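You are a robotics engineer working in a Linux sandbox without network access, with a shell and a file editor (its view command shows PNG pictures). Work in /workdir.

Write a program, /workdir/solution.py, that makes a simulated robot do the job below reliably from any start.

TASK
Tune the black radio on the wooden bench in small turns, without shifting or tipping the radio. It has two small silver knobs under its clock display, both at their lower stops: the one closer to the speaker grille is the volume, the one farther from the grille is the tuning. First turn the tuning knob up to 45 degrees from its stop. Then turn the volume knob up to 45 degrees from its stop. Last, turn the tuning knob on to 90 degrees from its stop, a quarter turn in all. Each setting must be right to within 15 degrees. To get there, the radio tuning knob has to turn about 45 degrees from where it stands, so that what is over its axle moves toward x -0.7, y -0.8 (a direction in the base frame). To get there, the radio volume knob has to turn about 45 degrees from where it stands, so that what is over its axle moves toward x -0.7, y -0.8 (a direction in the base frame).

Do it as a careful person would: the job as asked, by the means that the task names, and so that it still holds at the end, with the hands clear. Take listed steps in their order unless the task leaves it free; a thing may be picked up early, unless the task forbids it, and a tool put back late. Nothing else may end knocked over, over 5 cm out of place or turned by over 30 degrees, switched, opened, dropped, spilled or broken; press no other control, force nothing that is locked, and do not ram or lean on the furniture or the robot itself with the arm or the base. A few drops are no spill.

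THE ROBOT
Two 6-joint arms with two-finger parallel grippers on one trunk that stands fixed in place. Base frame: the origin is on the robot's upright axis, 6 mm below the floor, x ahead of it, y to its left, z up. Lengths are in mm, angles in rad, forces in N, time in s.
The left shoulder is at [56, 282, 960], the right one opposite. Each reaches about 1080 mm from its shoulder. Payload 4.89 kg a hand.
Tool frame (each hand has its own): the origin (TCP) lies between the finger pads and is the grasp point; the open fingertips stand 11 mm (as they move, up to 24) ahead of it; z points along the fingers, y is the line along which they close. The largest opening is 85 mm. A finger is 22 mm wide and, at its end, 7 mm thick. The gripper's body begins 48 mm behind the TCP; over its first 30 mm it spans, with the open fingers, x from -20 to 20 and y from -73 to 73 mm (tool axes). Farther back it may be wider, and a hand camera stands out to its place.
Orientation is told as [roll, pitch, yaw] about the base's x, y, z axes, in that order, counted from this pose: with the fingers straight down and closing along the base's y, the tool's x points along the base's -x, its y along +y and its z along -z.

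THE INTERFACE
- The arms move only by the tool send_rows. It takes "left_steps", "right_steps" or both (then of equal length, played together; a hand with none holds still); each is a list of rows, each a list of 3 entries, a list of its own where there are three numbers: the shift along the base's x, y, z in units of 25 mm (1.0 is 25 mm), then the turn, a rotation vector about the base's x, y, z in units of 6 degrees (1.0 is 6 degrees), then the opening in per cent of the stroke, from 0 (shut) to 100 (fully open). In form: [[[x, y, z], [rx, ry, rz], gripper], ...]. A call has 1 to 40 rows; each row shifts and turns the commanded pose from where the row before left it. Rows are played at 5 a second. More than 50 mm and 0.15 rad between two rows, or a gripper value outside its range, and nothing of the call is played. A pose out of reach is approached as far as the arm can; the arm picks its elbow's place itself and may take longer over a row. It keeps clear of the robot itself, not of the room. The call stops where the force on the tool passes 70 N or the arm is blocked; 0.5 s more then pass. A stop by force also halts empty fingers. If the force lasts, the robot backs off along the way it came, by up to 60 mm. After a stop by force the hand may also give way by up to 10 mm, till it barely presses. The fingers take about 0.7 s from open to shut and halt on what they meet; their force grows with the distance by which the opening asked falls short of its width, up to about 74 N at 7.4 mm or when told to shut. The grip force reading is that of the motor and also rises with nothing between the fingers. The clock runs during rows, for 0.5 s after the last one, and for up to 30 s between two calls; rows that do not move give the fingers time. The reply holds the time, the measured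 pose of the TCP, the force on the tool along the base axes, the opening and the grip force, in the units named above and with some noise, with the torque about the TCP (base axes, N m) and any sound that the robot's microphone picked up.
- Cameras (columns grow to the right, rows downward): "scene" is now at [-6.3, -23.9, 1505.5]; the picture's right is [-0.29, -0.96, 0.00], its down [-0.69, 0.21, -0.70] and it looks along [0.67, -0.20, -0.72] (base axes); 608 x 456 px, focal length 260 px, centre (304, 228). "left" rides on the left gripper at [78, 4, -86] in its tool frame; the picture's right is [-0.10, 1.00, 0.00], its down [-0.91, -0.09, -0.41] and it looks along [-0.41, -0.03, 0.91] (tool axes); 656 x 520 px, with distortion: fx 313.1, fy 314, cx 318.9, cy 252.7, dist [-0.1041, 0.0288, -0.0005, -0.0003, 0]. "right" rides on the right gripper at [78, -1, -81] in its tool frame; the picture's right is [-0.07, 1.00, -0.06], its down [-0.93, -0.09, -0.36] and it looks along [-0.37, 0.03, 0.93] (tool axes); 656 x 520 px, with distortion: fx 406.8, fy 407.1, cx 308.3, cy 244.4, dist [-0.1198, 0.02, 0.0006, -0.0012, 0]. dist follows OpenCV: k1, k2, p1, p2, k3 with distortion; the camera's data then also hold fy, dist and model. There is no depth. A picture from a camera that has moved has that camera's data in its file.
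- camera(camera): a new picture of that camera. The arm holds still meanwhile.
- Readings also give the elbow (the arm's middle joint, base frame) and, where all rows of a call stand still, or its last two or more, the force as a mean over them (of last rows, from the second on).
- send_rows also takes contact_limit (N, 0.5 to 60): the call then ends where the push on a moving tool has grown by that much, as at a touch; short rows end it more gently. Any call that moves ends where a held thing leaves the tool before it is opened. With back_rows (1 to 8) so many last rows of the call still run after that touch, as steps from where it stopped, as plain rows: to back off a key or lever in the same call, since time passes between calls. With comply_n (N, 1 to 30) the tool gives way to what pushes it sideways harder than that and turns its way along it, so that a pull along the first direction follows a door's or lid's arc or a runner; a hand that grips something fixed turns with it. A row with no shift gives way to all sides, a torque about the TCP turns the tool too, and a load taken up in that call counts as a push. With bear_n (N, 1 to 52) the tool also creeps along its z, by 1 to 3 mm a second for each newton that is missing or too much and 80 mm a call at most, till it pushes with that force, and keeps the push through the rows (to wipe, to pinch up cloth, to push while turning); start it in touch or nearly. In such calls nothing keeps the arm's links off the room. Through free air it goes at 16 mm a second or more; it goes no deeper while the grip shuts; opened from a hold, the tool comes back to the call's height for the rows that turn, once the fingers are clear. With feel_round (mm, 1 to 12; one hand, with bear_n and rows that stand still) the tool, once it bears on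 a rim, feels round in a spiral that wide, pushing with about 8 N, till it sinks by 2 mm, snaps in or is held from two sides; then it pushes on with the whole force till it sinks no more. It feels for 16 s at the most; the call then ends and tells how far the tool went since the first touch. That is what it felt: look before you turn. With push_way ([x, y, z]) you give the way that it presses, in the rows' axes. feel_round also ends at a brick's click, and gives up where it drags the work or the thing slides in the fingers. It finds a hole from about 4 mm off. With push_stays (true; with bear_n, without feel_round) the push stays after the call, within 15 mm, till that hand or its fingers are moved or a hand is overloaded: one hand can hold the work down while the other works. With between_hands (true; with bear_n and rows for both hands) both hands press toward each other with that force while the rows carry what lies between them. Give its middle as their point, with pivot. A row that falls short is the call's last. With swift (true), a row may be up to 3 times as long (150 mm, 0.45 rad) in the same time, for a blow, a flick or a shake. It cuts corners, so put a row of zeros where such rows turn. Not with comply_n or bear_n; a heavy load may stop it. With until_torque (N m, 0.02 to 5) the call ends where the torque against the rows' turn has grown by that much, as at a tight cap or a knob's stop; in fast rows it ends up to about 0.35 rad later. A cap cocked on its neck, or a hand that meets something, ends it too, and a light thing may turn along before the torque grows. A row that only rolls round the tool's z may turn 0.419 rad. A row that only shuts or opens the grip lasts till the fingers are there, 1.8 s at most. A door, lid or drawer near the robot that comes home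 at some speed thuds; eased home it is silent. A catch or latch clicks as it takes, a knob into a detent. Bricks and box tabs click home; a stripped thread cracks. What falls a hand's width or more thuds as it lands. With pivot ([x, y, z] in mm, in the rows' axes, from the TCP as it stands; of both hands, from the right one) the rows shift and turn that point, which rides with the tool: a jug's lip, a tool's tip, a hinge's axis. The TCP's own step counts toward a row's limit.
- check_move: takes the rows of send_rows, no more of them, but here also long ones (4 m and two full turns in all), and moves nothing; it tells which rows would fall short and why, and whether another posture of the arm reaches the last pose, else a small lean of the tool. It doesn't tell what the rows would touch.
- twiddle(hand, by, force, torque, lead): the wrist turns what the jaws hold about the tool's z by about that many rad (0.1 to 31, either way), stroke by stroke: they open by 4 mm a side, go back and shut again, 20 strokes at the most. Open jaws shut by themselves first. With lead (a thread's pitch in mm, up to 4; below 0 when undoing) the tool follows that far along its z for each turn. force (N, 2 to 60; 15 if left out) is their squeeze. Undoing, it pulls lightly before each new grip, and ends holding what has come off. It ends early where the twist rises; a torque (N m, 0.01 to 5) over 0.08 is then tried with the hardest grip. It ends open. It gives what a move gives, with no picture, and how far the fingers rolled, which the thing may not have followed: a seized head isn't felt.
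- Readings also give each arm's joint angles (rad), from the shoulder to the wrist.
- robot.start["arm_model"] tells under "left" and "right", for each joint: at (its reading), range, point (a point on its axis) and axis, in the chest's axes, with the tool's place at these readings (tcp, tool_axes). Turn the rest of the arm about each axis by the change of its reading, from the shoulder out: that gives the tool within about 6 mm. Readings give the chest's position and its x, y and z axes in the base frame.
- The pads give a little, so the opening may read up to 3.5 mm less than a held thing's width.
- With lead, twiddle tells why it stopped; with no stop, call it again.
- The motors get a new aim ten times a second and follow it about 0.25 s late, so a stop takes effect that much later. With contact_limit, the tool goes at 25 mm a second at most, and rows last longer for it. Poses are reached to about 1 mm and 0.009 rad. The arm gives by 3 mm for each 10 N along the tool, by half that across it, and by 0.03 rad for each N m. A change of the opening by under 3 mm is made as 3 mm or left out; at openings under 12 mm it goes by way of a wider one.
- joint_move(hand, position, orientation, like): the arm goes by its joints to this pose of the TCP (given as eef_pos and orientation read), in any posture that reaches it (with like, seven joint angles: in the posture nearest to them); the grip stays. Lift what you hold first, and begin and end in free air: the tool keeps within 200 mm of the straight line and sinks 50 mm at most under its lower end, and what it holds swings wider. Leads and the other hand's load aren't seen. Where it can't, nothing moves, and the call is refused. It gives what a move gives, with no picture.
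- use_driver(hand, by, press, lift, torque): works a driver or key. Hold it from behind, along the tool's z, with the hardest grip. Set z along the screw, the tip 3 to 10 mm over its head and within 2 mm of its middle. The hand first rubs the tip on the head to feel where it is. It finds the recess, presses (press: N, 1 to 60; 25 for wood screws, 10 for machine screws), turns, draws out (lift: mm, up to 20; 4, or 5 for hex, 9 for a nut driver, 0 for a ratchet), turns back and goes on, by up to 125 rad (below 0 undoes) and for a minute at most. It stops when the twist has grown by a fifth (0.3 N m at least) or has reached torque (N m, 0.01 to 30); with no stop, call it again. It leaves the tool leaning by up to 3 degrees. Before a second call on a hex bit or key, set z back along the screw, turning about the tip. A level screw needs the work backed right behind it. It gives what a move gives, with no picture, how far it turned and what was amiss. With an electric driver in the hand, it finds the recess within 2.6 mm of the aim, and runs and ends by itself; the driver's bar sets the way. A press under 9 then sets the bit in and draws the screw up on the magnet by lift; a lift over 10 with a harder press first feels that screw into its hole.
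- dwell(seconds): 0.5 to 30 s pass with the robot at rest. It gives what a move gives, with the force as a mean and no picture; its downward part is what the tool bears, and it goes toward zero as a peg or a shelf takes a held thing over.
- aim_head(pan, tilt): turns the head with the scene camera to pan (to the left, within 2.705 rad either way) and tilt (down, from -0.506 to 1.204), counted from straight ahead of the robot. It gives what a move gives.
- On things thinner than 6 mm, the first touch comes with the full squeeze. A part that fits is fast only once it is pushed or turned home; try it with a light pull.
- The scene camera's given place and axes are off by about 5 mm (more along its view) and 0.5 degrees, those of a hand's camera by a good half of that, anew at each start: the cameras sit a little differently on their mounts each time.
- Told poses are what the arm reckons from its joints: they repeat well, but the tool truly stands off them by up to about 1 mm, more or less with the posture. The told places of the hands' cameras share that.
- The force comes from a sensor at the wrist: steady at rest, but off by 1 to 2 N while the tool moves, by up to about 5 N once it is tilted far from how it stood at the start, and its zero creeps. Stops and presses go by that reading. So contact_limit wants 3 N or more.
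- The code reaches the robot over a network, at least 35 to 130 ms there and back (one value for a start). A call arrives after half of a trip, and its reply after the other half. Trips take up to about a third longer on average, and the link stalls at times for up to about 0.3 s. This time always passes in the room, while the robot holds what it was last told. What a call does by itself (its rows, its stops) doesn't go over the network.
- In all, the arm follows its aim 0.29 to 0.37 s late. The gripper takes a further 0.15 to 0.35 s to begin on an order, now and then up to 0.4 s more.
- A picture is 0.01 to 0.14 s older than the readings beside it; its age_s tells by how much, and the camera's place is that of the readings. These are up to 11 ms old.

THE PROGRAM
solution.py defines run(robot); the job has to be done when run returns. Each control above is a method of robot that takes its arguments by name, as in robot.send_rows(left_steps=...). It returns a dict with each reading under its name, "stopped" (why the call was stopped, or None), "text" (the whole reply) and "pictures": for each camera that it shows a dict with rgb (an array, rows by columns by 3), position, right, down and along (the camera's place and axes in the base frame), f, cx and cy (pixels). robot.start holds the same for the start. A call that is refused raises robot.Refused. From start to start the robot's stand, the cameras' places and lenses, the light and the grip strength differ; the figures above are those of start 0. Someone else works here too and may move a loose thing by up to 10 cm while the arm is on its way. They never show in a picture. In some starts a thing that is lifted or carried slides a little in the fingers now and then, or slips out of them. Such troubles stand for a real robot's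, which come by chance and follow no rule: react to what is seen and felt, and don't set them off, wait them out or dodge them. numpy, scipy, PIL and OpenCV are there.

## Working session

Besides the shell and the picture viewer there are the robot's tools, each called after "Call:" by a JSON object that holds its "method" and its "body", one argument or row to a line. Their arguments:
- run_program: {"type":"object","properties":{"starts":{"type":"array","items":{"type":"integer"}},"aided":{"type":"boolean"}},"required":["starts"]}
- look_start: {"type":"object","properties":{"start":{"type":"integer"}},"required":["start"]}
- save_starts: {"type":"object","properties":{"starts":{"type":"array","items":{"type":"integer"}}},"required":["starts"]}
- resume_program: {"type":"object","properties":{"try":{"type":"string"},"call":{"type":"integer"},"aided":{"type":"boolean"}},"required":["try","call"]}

Start 0 reads:
clock: 0.0
left_eef_pos: [626.0, 267.7, 1092.3]
left_orientation: [0.0, 0.0, -0.002]
left_wrist_force: [0.0, 0.0, 0.0]
left_torque: [0.0, 0.0, 0.0]
left_gripper_width: 85.2
left_grasp_force: 0.0
left_joint angles: [0.031, 0.192, 0.0, 1.489, 1.681, 1.571, 0.031]
left_elbow: [141.0, 409.9, 1377.1]
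right_eef_pos: [540.0, -150.2, 1113.3]
right_orientation: [0.0, 0.0, 0.0]
right_wrist_force: [0.0, 0.0, 0.0]
right_torque: [0.0, 0.0, 0.0]
right_gripper_width: 85.2
right_grasp_force: 0.0
right_joint angles: [0.267, 0.101, 0.0, 1.539, 1.639, 1.571, 0.267]
right_elbow: [100.1, -402.1, 1383.0]
chest position: [0.0, -0.0, 960.0]
chest axes: [[1.0, -0.0003, 0.0], [0.0003, 1.0, 0.0], [0.0, 0.0, 1.0]]
head pan, tilt: [-0.291, 0.798]
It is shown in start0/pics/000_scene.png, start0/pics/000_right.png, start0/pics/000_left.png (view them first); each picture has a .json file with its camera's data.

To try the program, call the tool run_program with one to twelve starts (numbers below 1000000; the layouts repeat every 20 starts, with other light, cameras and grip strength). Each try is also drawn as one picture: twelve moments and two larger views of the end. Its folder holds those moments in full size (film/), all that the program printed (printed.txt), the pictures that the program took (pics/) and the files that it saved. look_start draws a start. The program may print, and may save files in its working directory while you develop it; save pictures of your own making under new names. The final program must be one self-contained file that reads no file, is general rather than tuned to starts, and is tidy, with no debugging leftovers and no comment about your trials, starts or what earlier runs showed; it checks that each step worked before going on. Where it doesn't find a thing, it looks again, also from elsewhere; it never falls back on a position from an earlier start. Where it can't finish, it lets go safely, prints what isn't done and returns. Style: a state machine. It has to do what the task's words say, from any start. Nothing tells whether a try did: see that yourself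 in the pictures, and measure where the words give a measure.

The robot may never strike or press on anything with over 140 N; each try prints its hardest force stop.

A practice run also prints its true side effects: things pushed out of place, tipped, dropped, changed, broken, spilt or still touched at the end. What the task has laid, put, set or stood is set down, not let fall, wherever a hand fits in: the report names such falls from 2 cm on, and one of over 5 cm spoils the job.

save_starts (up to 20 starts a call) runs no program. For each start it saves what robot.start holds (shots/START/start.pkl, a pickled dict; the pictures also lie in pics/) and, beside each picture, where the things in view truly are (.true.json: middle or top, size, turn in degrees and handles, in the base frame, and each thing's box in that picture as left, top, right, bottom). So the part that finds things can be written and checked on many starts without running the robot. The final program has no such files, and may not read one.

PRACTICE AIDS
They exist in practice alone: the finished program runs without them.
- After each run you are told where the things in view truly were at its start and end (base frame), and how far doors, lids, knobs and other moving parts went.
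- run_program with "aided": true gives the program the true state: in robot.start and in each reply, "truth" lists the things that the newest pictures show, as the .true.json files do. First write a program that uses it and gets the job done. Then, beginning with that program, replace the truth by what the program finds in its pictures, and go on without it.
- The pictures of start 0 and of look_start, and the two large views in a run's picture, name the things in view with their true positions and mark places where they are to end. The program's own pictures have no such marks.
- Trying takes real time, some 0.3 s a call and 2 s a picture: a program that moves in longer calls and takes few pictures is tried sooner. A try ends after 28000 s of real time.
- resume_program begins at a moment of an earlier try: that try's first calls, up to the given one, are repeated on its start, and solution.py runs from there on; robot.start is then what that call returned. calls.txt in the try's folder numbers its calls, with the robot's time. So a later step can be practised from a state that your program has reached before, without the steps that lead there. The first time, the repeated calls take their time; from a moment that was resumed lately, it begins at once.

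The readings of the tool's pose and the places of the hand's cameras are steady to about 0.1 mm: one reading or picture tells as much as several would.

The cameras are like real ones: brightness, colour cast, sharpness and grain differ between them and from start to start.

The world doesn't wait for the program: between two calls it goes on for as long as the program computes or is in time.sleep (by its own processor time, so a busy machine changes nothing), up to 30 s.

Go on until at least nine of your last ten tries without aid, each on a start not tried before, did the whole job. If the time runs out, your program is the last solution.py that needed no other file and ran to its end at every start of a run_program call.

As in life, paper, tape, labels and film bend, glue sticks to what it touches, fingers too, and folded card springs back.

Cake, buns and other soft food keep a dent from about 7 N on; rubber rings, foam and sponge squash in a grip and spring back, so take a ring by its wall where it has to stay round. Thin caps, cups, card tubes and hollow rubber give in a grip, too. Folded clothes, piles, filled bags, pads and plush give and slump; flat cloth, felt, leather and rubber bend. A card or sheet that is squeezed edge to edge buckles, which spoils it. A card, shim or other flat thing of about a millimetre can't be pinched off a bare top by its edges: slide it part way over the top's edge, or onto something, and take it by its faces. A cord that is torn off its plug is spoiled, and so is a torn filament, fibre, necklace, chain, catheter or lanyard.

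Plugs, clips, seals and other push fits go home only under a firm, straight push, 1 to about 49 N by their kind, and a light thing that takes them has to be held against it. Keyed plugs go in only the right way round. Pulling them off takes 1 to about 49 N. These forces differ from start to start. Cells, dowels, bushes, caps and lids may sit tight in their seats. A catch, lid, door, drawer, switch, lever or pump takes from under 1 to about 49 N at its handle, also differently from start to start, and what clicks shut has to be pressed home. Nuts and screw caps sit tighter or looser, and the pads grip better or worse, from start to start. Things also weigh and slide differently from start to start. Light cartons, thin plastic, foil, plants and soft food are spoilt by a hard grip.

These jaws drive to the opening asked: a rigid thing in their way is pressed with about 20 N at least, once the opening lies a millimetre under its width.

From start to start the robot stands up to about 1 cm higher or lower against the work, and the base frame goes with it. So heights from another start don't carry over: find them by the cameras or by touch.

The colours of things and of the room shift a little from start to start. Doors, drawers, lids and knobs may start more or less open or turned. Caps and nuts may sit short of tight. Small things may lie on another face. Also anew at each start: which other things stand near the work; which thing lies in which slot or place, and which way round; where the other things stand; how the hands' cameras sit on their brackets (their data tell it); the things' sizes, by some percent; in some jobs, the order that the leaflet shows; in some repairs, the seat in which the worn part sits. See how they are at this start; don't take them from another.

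View /workdir/start0/pics/000_scene.png

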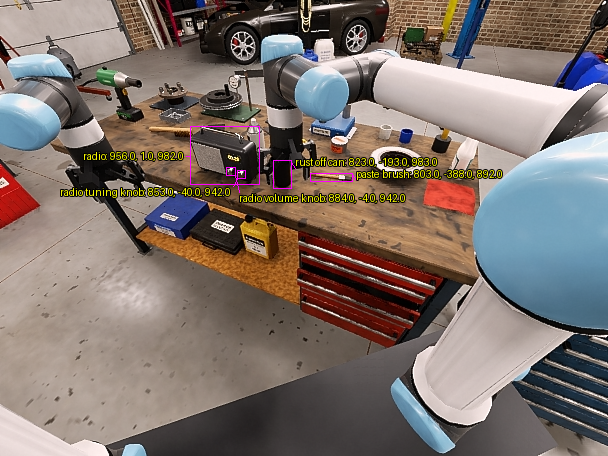

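View /workdir/start0/pics/000_right.png

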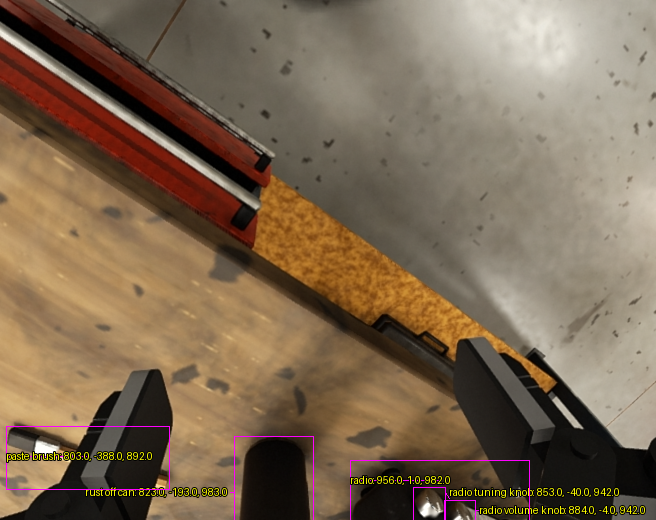

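View /workdir/start0/pics/000_left.png

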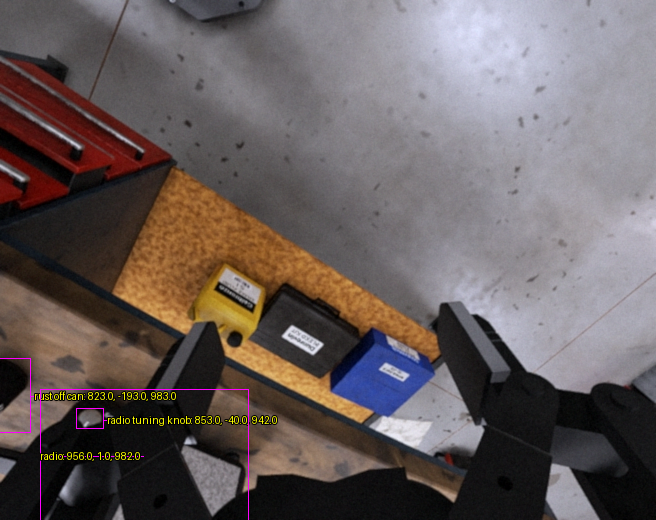

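```bash
cd /workdir; ls -laR . | head -50; for f in start0/pics/*.json; do echo $f; cat $f; echo; done; nproc; python3 -c "import cv2,scipy,numpy;print(cv2.__version__,scipy.__version__,numpy.__version__)"
```

```text
.:
total 16
drwxr-xr-x  4 agent agent 4096 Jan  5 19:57 .
drwxr-xr-x 22 root  root  4096 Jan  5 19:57 ..
drwxr-xr-x  2 agent agent 4096 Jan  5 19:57 pics
drwxr-xr-x  3 agent agent 4096 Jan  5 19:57 start0

./pics:
total 8
drwxr-xr-x 2 agent agent 4096 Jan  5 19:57 .
drwxr-xr-x 4 agent agent 4096 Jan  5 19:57 ..

./start0:
total 12
drwxr-xr-x 3 agent agent 4096 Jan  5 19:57 .
drwxr-xr-x 4 agent agent 4096 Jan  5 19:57 ..
drwxr-xr-x 2 agent agent 4096 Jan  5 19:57 pics

./start0/pics:
total 1372
drwxr-xr-x 2 agent agent   4096 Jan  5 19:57 .
drwxr-xr-x 3 agent agent   4096 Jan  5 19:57 ..
-rw-r--r-- 1 agent agent    275 Jan  1  1970 000_left.json
-rw-r--r-- 1 agent agent 497255 Jan  1  1970 000_left.png
-rw-r--r-- 1 agent agent    274 Jan  1  1970 000_right.json
-rw-r--r-- 1 agent agent 418576 Jan  1  1970 000_right.png
-rw-r--r-- 1 agent agent    196 Jan  1  1970 000_scene.json
-rw-r--r-- 1 agent agent 462057 Jan  1  1970 000_scene.png
start0/pics/000_left.json
{"position": [547.1, 271.2, 1178.2], "right": [0.0977, 0.9952, 0.0046], "down": [0.9085, -0.091, 0.4079], "along": [0.4064, -0.0357, -0.913], "f": 313.1, "cx": 318.9, "cy": 252.7, "fy": 314.0, "dist": [-0.1041, 0.0288, -0.0005, -0.0003, 0], "model": "radial", "age_s": 0.022}
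start0/pics/000_right.json
{"position": [461.6, -150.6, 1194.6], "right": [0.0725, 0.9953, 0.0641], "down": [0.9282, -0.0908, 0.3609], "along": [0.3649, 0.0333, -0.9305], "f": 406.8, "cx": 308.3, "cy": 244.4, "fy": 407.1, "dist": [-0.1198, 0.02, 0.0006, -0.0012, 0], "model": "radial", "age_s": 0.038}
start0/pics/000_scene.json
{"position": [-6.3, -23.9, 1505.5], "right": [-0.2883, -0.9576, 0.0], "down": [-0.6853, 0.2063, -0.6984], "along": [0.6687, -0.2013, -0.7157], "f": 259.6, "cx": 304.0, "cy": 228.0, "age_s": 0.037}
2
4.12.0 1.16.1 2.3.5
```

Call:
{"method": "save_starts", "body": {
  "starts": [0,1,2,3,4,5,6,7,8,9,10,11,12,13,14,15,16,17,18,19]
}}

```text
shots/0: start.pkl, pics/000_scene.true.json, pics/000_right.true.json, pics/000_left.true.json
shots/1: start.pkl, pics/000_scene.true.json, pics/000_right.true.json, pics/000_left.true.json
shots/2: start.pkl, pics/000_scene.true.json, pics/000_right.true.json, pics/000_left.true.json
shots/3: start.pkl, pics/000_scene.true.json, pics/000_right.true.json, pics/000_left.true.json
shots/4: start.pkl, pics/000_scene.true.json, pics/000_right.true.json, pics/000_left.true.json
shots/5: start.pkl, pics/000_scene.true.json, pics/000_right.true.json, pics/000_left.true.json
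shots/6: start.pkl, pics/000_scene.true.json, pics/000_right.true.json, pics/000_left.true.json
shots/7: start.pkl, pics/000_scene.true.json, pics/000_right.true.json, pics/000_left.true.json
shots/8: start.pkl, pics/000_scene.true.json, pics/000_right.true.json, pics/000_left.true.json
shots/9: start.pkl, pics/000_scene.true.json, pics/000_right.true.json, pics/000_left.true.json
shots/10: start.pkl, pics/000_scene.true.json, pics/000_right.true.json, pics/000_left.true.json
shots/11: start.pkl, pics/000_scene.true.json, pics/000_right.true.json, pics/000_left.true.json
shots/12: start.pkl, pics/000_scene.true.json, pics/000_right.true.json, pics/000_left.true.json
shots/13: start.pkl, pics/000_scene.true.json, pics/000_right.true.json, pics/000_left.true.json
shots/14: start.pkl, pics/000_scene.true.json, pics/000_right.true.json, pics/000_left.true.json
shots/15: start.pkl, pics/000_scene.true.json, pics/000_right.true.json, pics/000_left.true.json
shots/16: start.pkl, pics/000_scene.true.json, pics/000_right.true.json, pics/000_left.true.json
shots/17: start.pkl, pics/000_scene.true.json, pics/000_right.true.json, pics/000_left.true.json
shots/18: start.pkl, pics/000_scene.true.json, pics/000_right.true.json, pics/000_left.true.json
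shots/19: start.pkl, pics/000_scene.true.json, pics/000_right.true.json, pics/000_left.true.json
```

```bash
cd /workdir; ls shots/0 shots/0/pics; cat shots/0/pics/000_scene.true.json; echo; python3 -c "
import pickle
d=pickle.load(open('shots/0/start.pkl','rb'))
for k,v in d.items():
    if k=='pictures':
        for c,p in v.items(): print(c,{a:(b if a!='rgb' else b.shape) for a,b in p.items()})
    else: print(k,':',v)
"
```

```text
shots/0:
pics
start.pkl

shots/0/pics:
000_left.json
000_left.png
000_left.true.json
000_right.json
000_right.png
000_right.true.json
000_scene.json
000_scene.png
000_scene.true.json
{"time_s": 0.0, "things": [{"name": "radio tuning knob", "centre": [853.0, -40.0, 942.0], "handles": [[852.0, -39.0, 942.0]], "moves": "turns", "axis": [0.75, -0.66, 0.0], "pivot": [859.0, -45.0, 942.0], "now": 0.0, "shut_open": [0.0, 270.0], "box": [237, 170, 245, 178]}, {"name": "radio volume knob", "centre": [884.0, -4.0, 942.0], "handles": [[882.0, -3.0, 942.0]], "moves": "turns", "axis": [0.75, -0.66, 0.0], "pivot": [890.0, -10.0, 942.0], "now": 0.0, "shut_open": [0.0, 270.0], "box": [226, 167, 235, 175]}, {"name": "rust off can", "centre": [823.0, -193.0, 983.0], "size": [62.0, 62.0, 194.0], "yaw": 107.0, "tilt": 0, "foot_top_z": [886.0, 1080.0], "box": [273, 160, 291, 188]}, {"name": "paste brush", "centre": [803.0, -388.0, 892.0], "size": [171.0, 22.0, 13.0], "yaw": -118.0, "tilt": 0, "foot_top_z": [886.0, 899.0], "box": [310, 173, 352, 181]}, {"name": "radio", "centre": [956.0, 1.0, 982.0], "size": [260.0, 86.0, 192.0], "yaw": -131.0, "tilt": 0, "foot_top_z": [886.0, 1078.0], "handles": [[956.0, 1.0, 1070.0]], "box": [190, 126, 259, 184]}]}
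stopped : None
text : clock: 0.0
left_eef_pos: [626.0, 267.7, 1092.3]
left_orientation: [0.0, 0.0, -0.002]
left_wrist_force: [0.0, 0.0, 0.0]
left_torque: [0.0, 0.0, 0.0]
left_gripper_width: 85.2
left_grasp_force: 0.0
left_joint angles: [0.031, 0.192, 0.0, 1.489, 1.681, 1.571, 0.031]
left_elbow: [141.0, 409.9, 1377.1]
right_eef_pos: [540.0, -150.2, 1113.3]
right_orientation: [0.0, 0.0, 0.0]
right_wrist_force: [0.0, 0.0, 0.0]
right_torque: [0.0, 0.0, 0.0]
right_gripper_width: 85.2
right_grasp_force: 0.0
right_joint angles: [0.267, 0.101, 0.0, 1.539, 1.639, 1.571, 0.267]
right_elbow: [100.1, -402.1, 1383.0]
chest position: [0.0, -0.0, 960.0]
chest axes: [[1.0, -0.0003, 0.0], [0.0003, 1.0, 0.0], [0.0, 0.0, 1.0]]
head pan, tilt: [-0.291, 0.798]
clock : 0.0
left_eef_pos : [626.0, 267.7, 1092.3]
left_orientation : [0.0, 0.0, -0.002]
left_wrist_force : [0.0, 0.0, 0.0]
left_torque : [0.0, 0.0, 0.0]
left_gripper_width : 85.2
left_grasp_force : 0.0
left_joint angles : [0.031, 0.192, 0.0, 1.489, 1.681, 1.571, 0.031]
left_elbow : [141.0, 409.9, 1377.1]
right_eef_pos : [540.0, -150.2, 1113.3]
right_orientation : [0.0, 0.0, 0.0]
right_wrist_force : [0.0, 0.0, 0.0]
right_torque : [0.0, 0.0, 0.0]
right_gripper_width : 85.2
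right_grasp_force : 0.0
right_joint angles : [0.267, 0.101, 0.0, 1.539, 1.639, 1.571, 0.267]
right_elbow : [100.1, -402.1, 1383.0]
chest position : [0.0, -0.0, 960.0]
chest axes : [[1.0, -0.0003, 0.0], [0.0003, 1.0, 0.0], [0.0, 0.0, 1.0]]
head pan, tilt : [-0.291, 0.798]
scene {'position': array([  -6.3,  -23.9, 1505.5]), 'right': array([-0.2883, -0.9576,  0.    ]), 'down': array([-0.6853,  0.2063, -0.6984]), 'along': array([ 0.6687, -0.2013, -0.7157]), 'f': 259.6, 'cx': 304.0, 'cy': 228.0, 'age_s': 0.037, 'rgb': (456, 608, 3)}
right {'position': array([ 461.6, -150.6, 1194.6]), 'right': array([0.0725, 0.9953, 0.0641]), 'down': array([ 0.9282, -0.0908,  0.3609]), 'along': array([ 0.3649,  0.0333, -0.9305]), 'f': 406.8, 'cx': 308.3, 'cy': 244.4, 'fy': 407.1, 'dist': array([-0.1198,  0.02  ,  0.0006, -0.0012,  0.    ]), 'model': 'radial', 'age_s': 0.038, 'rgb': (520, 656, 3)}
left {'position': array([ 547.1,  271.2, 1178.2]), 'right': array([0.0977, 0.9952, 0.0046]), 'down': array([ 0.9085, -0.091 ,  0.4079]), 'along': array([ 0.4064, -0.0357, -0.913 ]), 'f': 313.1, 'cx': 318.9, 'cy': 252.7, 'fy': 314.0, 'dist': array([-0.1041,  0.0288, -0.0005, -0.0003,  0.    ]), 'model': 'radial', 'age_s': 0.022, 'rgb': (520, 656, 3)}
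arm_model : {'left': {'at': [0.03211, 0.19164, 0.0, 1.48877, 1.67988, 1.57115, 0.03089], 'range': [[-2.96706, 2.96706], [-1.65806, 1.95477], [0.0, 0.0], [0.03491, 2.86234], [-1.15192, 4.76475], [-2.96706, 2.96706], [-3.05433, 3.05433]], 'point': [[60.0, 420.0, 0.0], [55.6, 282.1, 0.0], [55.6, 282.1, 0.0], [140.7, 410.4, 417.2], [530.1, 397.9, 374.4], [526.0, 271.0, 374.4], [626.0, 267.8, 274.3]], 'axis': [[0.0, 0.0, -1.0], [0.0321, 0.9995, 0.0], [0.0, 0.0, 0.0], [0.0321, 0.9995, 0.0], [-0.0321, -0.9995, 0.0], [0.9995, -0.0321, -0.0004], [0.0004, -0.0003, 1.0]], 'slides': [False, False, False, False, False, False, False], 'tcp': [625.9, 267.8, 132.3], 'tool_axes': [[-1.0, 0.0012, 0.0004], [0.0012, 1.0, 0.0003], [-0.0004, 0.0003, -1.0]]}, 'right': {'at': [0.26651, 0.10193, 0.0, 1.53851, 1.63956, 1.57062, 0.26704], 'range': [[-2.96706, 2.96706], [-1.65806, 1.95477], [0.0, 0.0], [0.03491, 2.86234], [-1.15192, 4.76475], [-2.96706, 2.96706], [-3.05433, 3.05433]], 'point': [[60.0, -420.0, 0.0], [23.7, -286.9, 0.0], [23.7, -286.9, 0.0], [99.9, -401.9, 422.8], [477.1, -298.9, 395.5], [443.7, -176.4, 395.5], [540.0, -150.0, 295.4]], 'axis': [[0.0, 0.0, 1.0], [-0.2634, 0.9647, 0.0], [0.0, 0.0, 0.0], [-0.2634, 0.9647, 0.0], [0.2634, -0.9647, 0.0], [-0.9647, -0.2634, 0.0008], [-0.0008, -0.0001, -1.0]], 'slides': [False, False, False, False, False, False, False], 'tcp': [539.9, -150.0, 153.4], 'tool_axes': [[-1.0, 0.0005, 0.0008], [0.0005, 1.0, -0.0001], [-0.0008, -0.0001, -1.0]]}}
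```

```bash
cd /workdir; cat > tl.py <<'E'
import pickle,json,numpy as np
def load(s):
    d=pickle.load(open(f'shots/{s}/start.pkl','rb'))
    T={}
    for c in ('left','right','scene'):
        for t in json.load(open(f'shots/{s}/pics/000_{c}.true.json'))['things']: T[t['name']]=t
    return d,T
E
python3 -c "
from tl import *
from PIL import Image
for s in range(20):
    d,T=load(s)
    print(s,d['left_eef_pos'],d['right_eef_pos'],d['head pan, tilt'],d['chest position'],[d['pictures'][c]['f'] for c in ('scene','left','right')],d['pictures']['scene']['rgb'].shape, d['pictures']['left']['rgb'].shape)
    for n,t in T.items():
        print('   ',n,t['centre'],t.get('size'),t.get('yaw'),t.get('axis'),t.get('now'),t.get('foot_top_z'))
for k in range(0,20,6):
    im=Image.new('RGB',(608*3,456*2))
    for i in range(6):
        if k+i<20: im.paste(Image.fromarray(load(k+i)[0]['pictures']['scene']['rgb']),(608*(i%3),456*(i//3)))
    im.save(f'pics/m{k}.png')
"
```

```text
0 [626.0, 267.7, 1092.3] [540.0, -150.2, 1113.3] [-0.291, 0.798] [0.0, -0.0, 960.0] [259.6, 313.1, 406.8] (456, 608, 3) (520, 656, 3)
    radio tuning knob [853.0, -40.0, 942.0] None None [0.75, -0.66, 0.0] 0.0 None
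    radio volume knob [884.0, -4.0, 942.0] None None [0.75, -0.66, 0.0] 0.0 None
    rust off can [823.0, -193.0, 983.0] [62.0, 62.0, 194.0] 107.0 None None [886.0, 1080.0]
    paste brush [803.0, -388.0, 892.0] [171.0, 22.0, 13.0] -118.0 None None [886.0, 899.0]
    radio [956.0, 1.0, 982.0] [260.0, 86.0, 192.0] -131.0 None None [886.0, 1078.0]
1 [530.8, 181.1, 1088.2] [536.7, -161.5, 1158.1] [0.099, 0.74] [-0.1, 0.0, 960.0] [284.7, 301.6, 362.2] (456, 608, 3) (520, 656, 3)
    radio tuning knob [813.0, -64.0, 935.0] None None [0.73, -0.69, 0.0] 0.0 None
    radio volume knob [845.0, -30.0, 935.0] None None [0.73, -0.69, 0.0] 0.0 None
    zinc spray can [653.0, -212.0, 976.0] [63.0, 63.0, 193.0] 113.0 None None [879.0, 1072.0]
    rust ease can [778.0, -231.0, 976.0] [63.0, 63.0, 193.0] -6.0 None None [879.0, 1072.0]
    paste brush [767.0, -427.0, 886.0] [171.0, 22.0, 13.0] -132.0 None None [879.0, 892.0]
    radio [918.0, -28.0, 975.0] [260.0, 86.0, 192.0] -133.0 None None [879.0, 1071.0]
2 [499.0, 255.3, 1157.1] [627.7, -297.2, 1114.1] [0.237, 0.791] [0.1, 0.2, 960.2] [293.7, 393.2, 331.0] (456, 608, 3) (520, 656, 3)
    radio tuning knob [828.0, -51.0, 929.0] None None [0.67, -0.74, 0.0] 0.0 None
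    radio volume knob [863.0, -19.0, 929.0] None None [0.67, -0.74, 0.0] 0.0 None
    contact can [727.0, -184.0, 966.0] [61.0, 61.0, 187.0] -20.0 None None [873.0, 1060.0]
    paste brush [780.0, -431.0, 879.0] [171.0, 22.0, 13.0] 179.0 None None [873.0, 886.0]
    brake pad [957.0, -272.0, 881.0] [118.0, 51.0, 16.0] 176.0 None None [873.0, 889.0]
    combination spanner [434.0, -392.0, 734.0] [162.0, 18.0, 5.0] -140.0 None None [732.0, 737.0]
    brake bench first drawer [562.0, -533.0, 752.0] None None [-0.67, 0.74, 0.0] 43.5 None
    radio [936.0, -23.0, 969.0] [260.0, 86.0, 192.0] -138.0 None None [873.0, 1065.0]
3 [494.2, 264.2, 1090.0] [537.2, -159.1, 1149.2] [0.098, 0.426] [0.2, 0.2, 960.2] [233.4, 313.2, 346.2] (456, 608, 3) (520, 656, 3)
    radio tuning knob [867.0, 10.0, 930.0] None None [0.78, -0.62, 0.0] 0.0 None
    radio volume knob [896.0, 47.0, 930.0] None None [0.78, -0.62, 0.0] 0.0 None
    paint can [839.0, -176.0, 994.0] [58.0, 58.0, 240.0] 10.0 None None [874.0, 1114.0]
4 [533.3, 297.9, 1079.6] [518.9, -210.6, 1164.4] [-0.265, 0.531] [0.1, -0.1, 960.1] [263.7, 382.2, 300.0] (456, 608, 3) (520, 656, 3)
    radio tuning knob [841.0, -5.0, 930.0] None None [0.71, -0.71, 0.0] 0.0 None
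    radio volume knob [874.0, 28.0, 930.0] None None [0.71, -0.71, 0.0] 0.0 None
    silicone can [777.0, -160.0, 965.0] [58.0, 58.0, 183.0] -47.0 None None [874.0, 1057.0]
    paste brush [837.0, -269.0, 880.0] [171.0, 22.0, 13.0] -113.0 None None [874.0, 887.0]
5 [534.4, 169.1, 1153.8] [571.3, -309.8, 1082.0] [-0.237, 0.634] [0.0, -0.1, 960.0] [279.3, 372.2, 326.2] (456, 608, 3) (520, 656, 3)
    radio tuning knob [892.0, -88.0, 928.0] None None [0.69, -0.72, 0.0] 0.0 None
    radio volume knob [926.0, -55.0, 928.0] None None [0.69, -0.72, 0.0] 0.0 None
    coil spring [720.0, -250.0, 1022.0] [128.0, 128.0, 299.0] -61.0 None None [872.0, 1171.0]
    paste brush [817.0, -400.0, 879.0] [171.0, 22.0, 13.0] -93.0 None None [872.0, 885.0]
    combination spanner [435.0, -365.0, 733.0] [151.0, 16.0, 5.0] -137.0 None None [731.0, 736.0]
    hand paste tin [914.0, -284.0, 927.0] [119.0, 119.0, 110.0] -129.0 None None [872.0, 982.0]
    brake bench first drawer [594.0, -530.0, 751.0] None None [-0.69, 0.72, 0.0] 109.5 None
    brake disc [731.0, -660.0, 893.0] [217.0, 217.0, 42.0] -145.0 None None [872.0, 914.0]
6 [516.1, 218.2, 1131.3] [519.4, -210.7, 1167.7] [0.047, 0.613] [0.0, -0.1, 960.1] [241.6, 353.0, 309.6] (456, 608, 3) (520, 656, 3)
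    radio tuning knob [810.0, -81.0, 937.0] None None [0.7, -0.72, 0.0] 0.0 None
    radio volume knob [844.0, -48.0, 937.0] None None [0.7, -0.72, 0.0] 0.0 None
    rust ease can [759.0, -240.0, 975.0] [62.0, 62.0, 188.0] -119.0 None None [881.0, 1069.0]
    paste brush [802.0, -376.0, 888.0] [171.0, 22.0, 13.0] -101.0 None None [881.0, 894.0]
7 [641.6, 368.7, 1123.3] [527.3, -191.9, 1081.1] [0.007, 0.48] [-0.1, 0.1, 959.7] [245.0, 383.7, 337.3] (456, 608, 3) (520, 656, 3)
    radio tuning knob [829.0, 4.0, 928.0] None None [0.75, -0.66, 0.0] 0.0 None
    radio volume knob [860.0, 39.0, 928.0] None None [0.75, -0.66, 0.0] 0.0 None
    underseal tub [691.0, -241.0, 957.0] [178.0, 178.0, 170.0] 4.0 None None [872.0, 1042.0]
    rust off can [851.0, -143.0, 960.0] [60.0, 60.0, 176.0] -96.0 None None [872.0, 1048.0]
8 [525.6, 195.3, 1127.4] [511.9, -228.5, 1143.9] [0.176, 0.728] [-0.0, -0.0, 960.0] [261.5, 364.0, 364.2] (456, 608, 3) (520, 656, 3)
    radio tuning knob [862.0, -39.0, 929.0] None None [0.69, -0.73, 0.0] 0.0 None
    radio volume knob [896.0, -7.0, 929.0] None None [0.69, -0.73, 0.0] 0.0 None
    contact can [817.0, -210.0, 963.0] [60.0, 60.0, 180.0] 128.0 None None [873.0, 1053.0]
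    paste brush [829.0, -317.0, 880.0] [171.0, 22.0, 13.0] -154.0 None None [873.0, 886.0]
9 [584.4, 240.8, 1104.9] [580.0, -298.1, 1096.4] [0.051, 0.831] [0.0, 0.0, 960.0] [245.7, 382.0, 319.4] (456, 608, 3) (520, 656, 3)
    radio tuning knob [802.0, -73.0, 936.0] None None [0.72, -0.7, 0.0] 0.0 None
    radio volume knob [835.0, -39.0, 936.0] None None [0.72, -0.7, 0.0] 0.0 None
    paste brush [772.0, -456.0, 887.0] [171.0, 22.0, 13.0] -91.0 None None [881.0, 894.0]
    brake disc [675.0, -648.0, 902.0] [217.0, 217.0, 42.0] -178.0 None None [881.0, 923.0]
    paste tin lid [908.0, -511.0, 925.0] [73.0, 73.0, 9.0] 169.0 None None [921.0, 930.0]
    copper paste tin [908.0, -511.0, 901.0] [72.0, 72.0, 40.0] 169.0 None None [881.0, 921.0]
    radio [908.0, -38.0, 977.0] [260.0, 86.0, 192.0] -134.0 None None [881.0, 1073.0]
10 [542.9, 336.7, 1090.2] [531.4, -177.8, 1119.1] [0.246, 0.822] [0.1, 0.1, 959.9] [239.1, 356.3, 376.7] (456, 608, 3) (520, 656, 3)
    radio tuning knob [835.0, 52.0, 936.0] None None [0.76, -0.65, 0.0] 0.0 None
    radio volume knob [866.0, 88.0, 936.0] None None [0.76, -0.65, 0.0] 0.0 None
    brake fluid bottle [698.0, -99.0, 962.0] [117.0, 67.0, 164.0] -172.0 None None [880.0, 1044.0]
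    paste brush [846.0, -331.0, 887.0] [171.0, 22.0, 13.0] -169.0 None None [880.0, 893.0]
11 [523.1, 202.6, 1108.9] [521.8, -203.9, 1069.8] [0.173, 0.583] [-0.1, 0.0, 960.0] [296.8, 355.8, 373.0] (456, 608, 3) (520, 656, 3)
    radio tuning knob [809.0, -130.0, 931.0] None None [0.65, -0.76, 0.0] 0.0 None
    radio volume knob [844.0, -100.0, 931.0] None None [0.65, -0.76, 0.0] 0.0 None
    paste brush [790.0, -419.0, 881.0] [171.0, 22.0, 13.0] -109.0 None None [875.0, 888.0]
    radio [917.0, -105.0, 971.0] [260.0, 86.0, 192.0] -139.0 None None [875.0, 1067.0]
12 [535.1, 165.6, 1169.3] [573.7, -337.0, 1165.9] [-0.126, 0.656] [-0.1, -0.0, 959.9] [302.4, 317.8, 307.0] (456, 608, 3) (520, 656, 3)
    radio tuning knob [837.0, -141.0, 940.0] None None [0.69, -0.72, 0.0] 0.0 None
    radio volume knob [871.0, -108.0, 940.0] None None [0.69, -0.72, 0.0] 0.0 None
    chain lube can [728.0, -292.0, 983.0] [62.0, 62.0, 197.0] 60.0 None None [884.0, 1081.0]
    paste brush [860.0, -509.0, 890.0] [171.0, 22.0, 13.0] -175.0 None None [884.0, 897.0]
13 [554.7, 247.6, 1091.8] [526.1, -192.9, 1122.7] [-0.112, 0.559] [0.1, 0.1, 960.0] [270.4, 363.5, 321.6] (456, 608, 3) (520, 656, 3)
    radio tuning knob [830.0, -55.0, 926.0] None None [0.7, -0.71, 0.0] 0.0 None
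    radio volume knob [864.0, -22.0, 926.0] None None [0.7, -0.71, 0.0] 0.0 None
    coil spring [686.0, -235.0, 1020.0] [128.0, 128.0, 299.0] -80.0 None None [870.0, 1169.0]
14 [596.5, 233.5, 1119.2] [514.3, -223.0, 1165.7] [-0.225, 0.836] [0.1, -0.1, 960.0] [270.1, 360.1, 380.2] (456, 608, 3) (520, 656, 3)
    radio tuning knob [861.0, -59.0, 944.0] None None [0.67, -0.74, 0.0] 0.0 None
    radio volume knob [895.0, -27.0, 944.0] None None [0.67, -0.74, 0.0] 0.0 None
    bath fluid bottle [689.0, -220.0, 971.0] [117.0, 67.0, 164.0] -59.0 None None [889.0, 1053.0]
    paste brush [810.0, -359.0, 895.0] [171.0, 22.0, 13.0] -95.0 None None [889.0, 902.0]
15 [501.7, 249.9, 1144.7] [654.0, -240.0, 1083.9] [-0.079, 0.576] [0.1, 0.1, 959.8] [231.9, 414.2, 344.9] (456, 608, 3) (520, 656, 3)
    radio tuning knob [795.0, -53.0, 927.0] None None [0.71, -0.71, 0.0] 0.0 None
    radio volume knob [828.0, -20.0, 927.0] None None [0.71, -0.71, 0.0] 0.0 None
    paste brush [732.0, -416.0, 877.0] [171.0, 22.0, 13.0] -71.0 None None [871.0, 884.0]
    silicone can [909.0, -161.0, 974.0] [62.0, 62.0, 206.0] 87.0 None None [871.0, 1077.0]
    radio [901.0, -19.0, 967.0] [260.0, 86.0, 192.0] -135.0 None None [871.0, 1063.0]
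    brake pad [968.0, -312.0, 879.0] [118.0, 51.0, 16.0] -93.0 None None [871.0, 887.0]
    paste tin lid [920.0, -552.0, 916.0] [73.0, 73.0, 9.0] -78.0 None None [911.0, 920.0]
16 [600.5, 331.6, 1067.8] [561.6, -193.5, 1092.0] [-0.077, 0.45] [0.0, -0.1, 959.9] [278.5, 306.0, 305.8] (456, 608, 3) (520, 656, 3)
    radio tuning knob [835.0, 49.0, 933.0] None None [0.76, -0.65, 0.0] 0.0 None
    radio volume knob [865.0, 85.0, 933.0] None None [0.76, -0.65, 0.0] 0.0 None
    oil filter box [814.0, -149.0, 932.0] [90.0, 90.0, 110.0] -104.0 None None [877.0, 987.0]
    paste brush [827.0, -287.0, 884.0] [171.0, 22.0, 13.0] -146.0 None None [877.0, 890.0]
    rust off can [959.0, -98.0, 972.0] [55.0, 55.0, 189.0] -163.0 None None [877.0, 1067.0]
    radio [938.0, 91.0, 973.0] [260.0, 86.0, 192.0] -130.0 None None [877.0, 1069.0]
17 [516.7, 216.8, 1067.6] [510.5, -231.6, 1160.0] [-0.162, 0.429] [0.1, 0.0, 960.1] [288.7, 342.5, 308.7] (456, 608, 3) (520, 656, 3)
    radio tuning knob [827.0, -156.0, 929.0] None None [0.64, -0.77, 0.0] 0.0 None
    radio volume knob [863.0, -126.0, 929.0] None None [0.64, -0.77, 0.0] 0.0 None
    oil can [638.0, -366.0, 966.0] [186.0, 78.0, 186.0] -98.0 None None [873.0, 1059.0]
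18 [516.2, 219.8, 1109.3] [557.2, -259.4, 1162.0] [-0.084, 0.48] [0.1, 0.1, 959.9] [252.4, 347.4, 355.7] (456, 608, 3) (520, 656, 3)
    radio tuning knob [823.0, -120.0, 934.0] None None [0.69, -0.72, 0.0] 0.0 None
    radio volume knob [856.0, -87.0, 934.0] None None [0.69, -0.72, 0.0] 0.0 None
    cutting oil tub [812.0, -329.0, 978.0] [158.0, 158.0, 200.0] 142.0 None None [878.0, 1078.0]
    paste brush [783.0, -485.0, 884.0] [171.0, 22.0, 13.0] -158.0 None None [878.0, 891.0]
19 [580.2, 334.5, 1099.3] [539.4, -152.2, 1136.6] [0.344, 0.684] [-0.2, 0.0, 960.0] [245.3, 328.1, 331.0] (456, 608, 3) (520, 656, 3)
    radio tuning knob [832.0, -44.0, 939.0] None None [0.7, -0.71, 0.0] 0.0 None
    radio volume knob [866.0, -11.0, 939.0] None None [0.7, -0.71, 0.0] 0.0 None
    oil filter box [753.0, -232.0, 939.0] [90.0, 90.0, 110.0] -79.0 None None [884.0, 994.0]
    paste brush [791.0, -345.0, 890.0] [171.0, 22.0, 13.0] -137.0 None None [884.0, 897.0]
```

View /workdir/pics/m0.png

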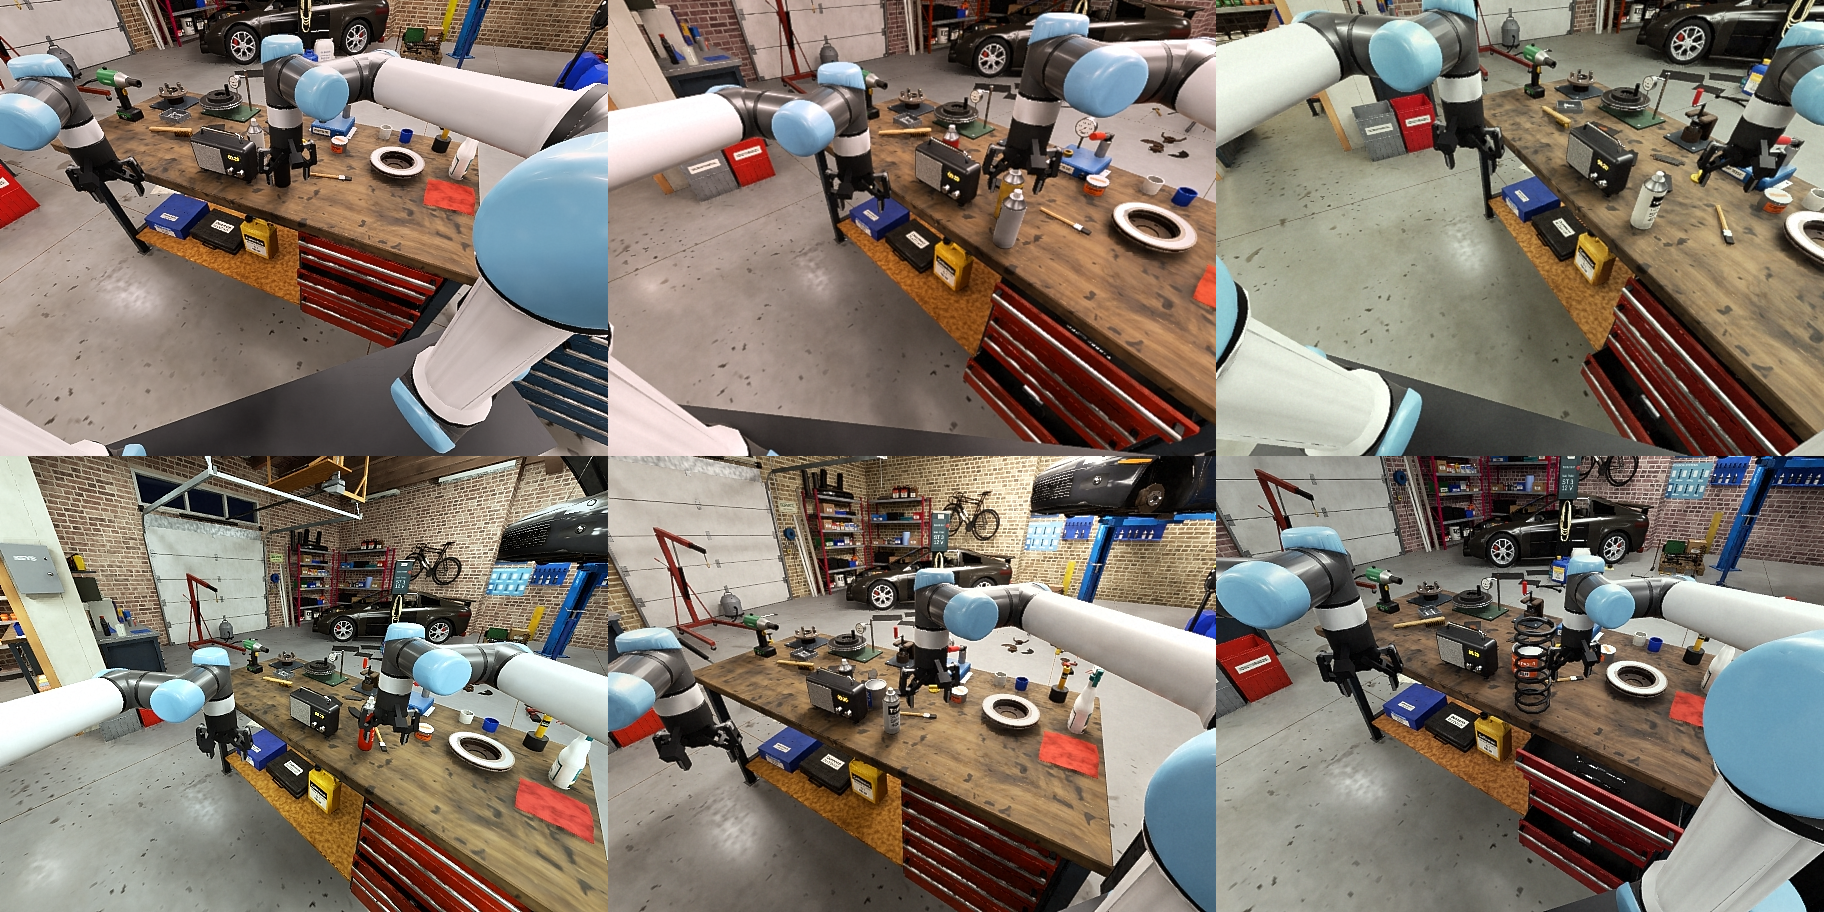

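```bash
cd /workdir; cat >> tl.py <<'E'
def proj(p,X):
    X=np.asarray(X,float)-p['position']
    x=X@p['right']/(X@p['along']);y=X@p['down']/(X@p['along'])
    if 'dist' in p:
        k1,k2,p1,p2,k3=p['dist'];r=x*x+y*y;g=1+k1*r+k2*r*r+k3*r**3
        x,y=x*g+2*p1*x*y+p2*(r+2*x*x),y*g+p1*(r+2*y*y)+2*p2*x*y
    return np.stack([p['f']*x+p['cx'],p.get('fy',p['f'])*y+p['cy']],-1)
E
python3 -c "
from tl import *
from PIL import Image
im=Image.new('RGB',(360*5,360*4))
for s in range(20):
    d,T=load(s);p=d['pictures']['scene']
    u,v=proj(p,T['radio volume knob']['centre']).astype(int)
    im.paste(Image.fromarray(p['rgb']).crop((u-65,v-75,u+55,v+45)).resize((360,360),Image.BICUBIC),(360*(s%5),360*(s//5)))
im.save('pics/z.png')
"
```

```text
(no output)
```

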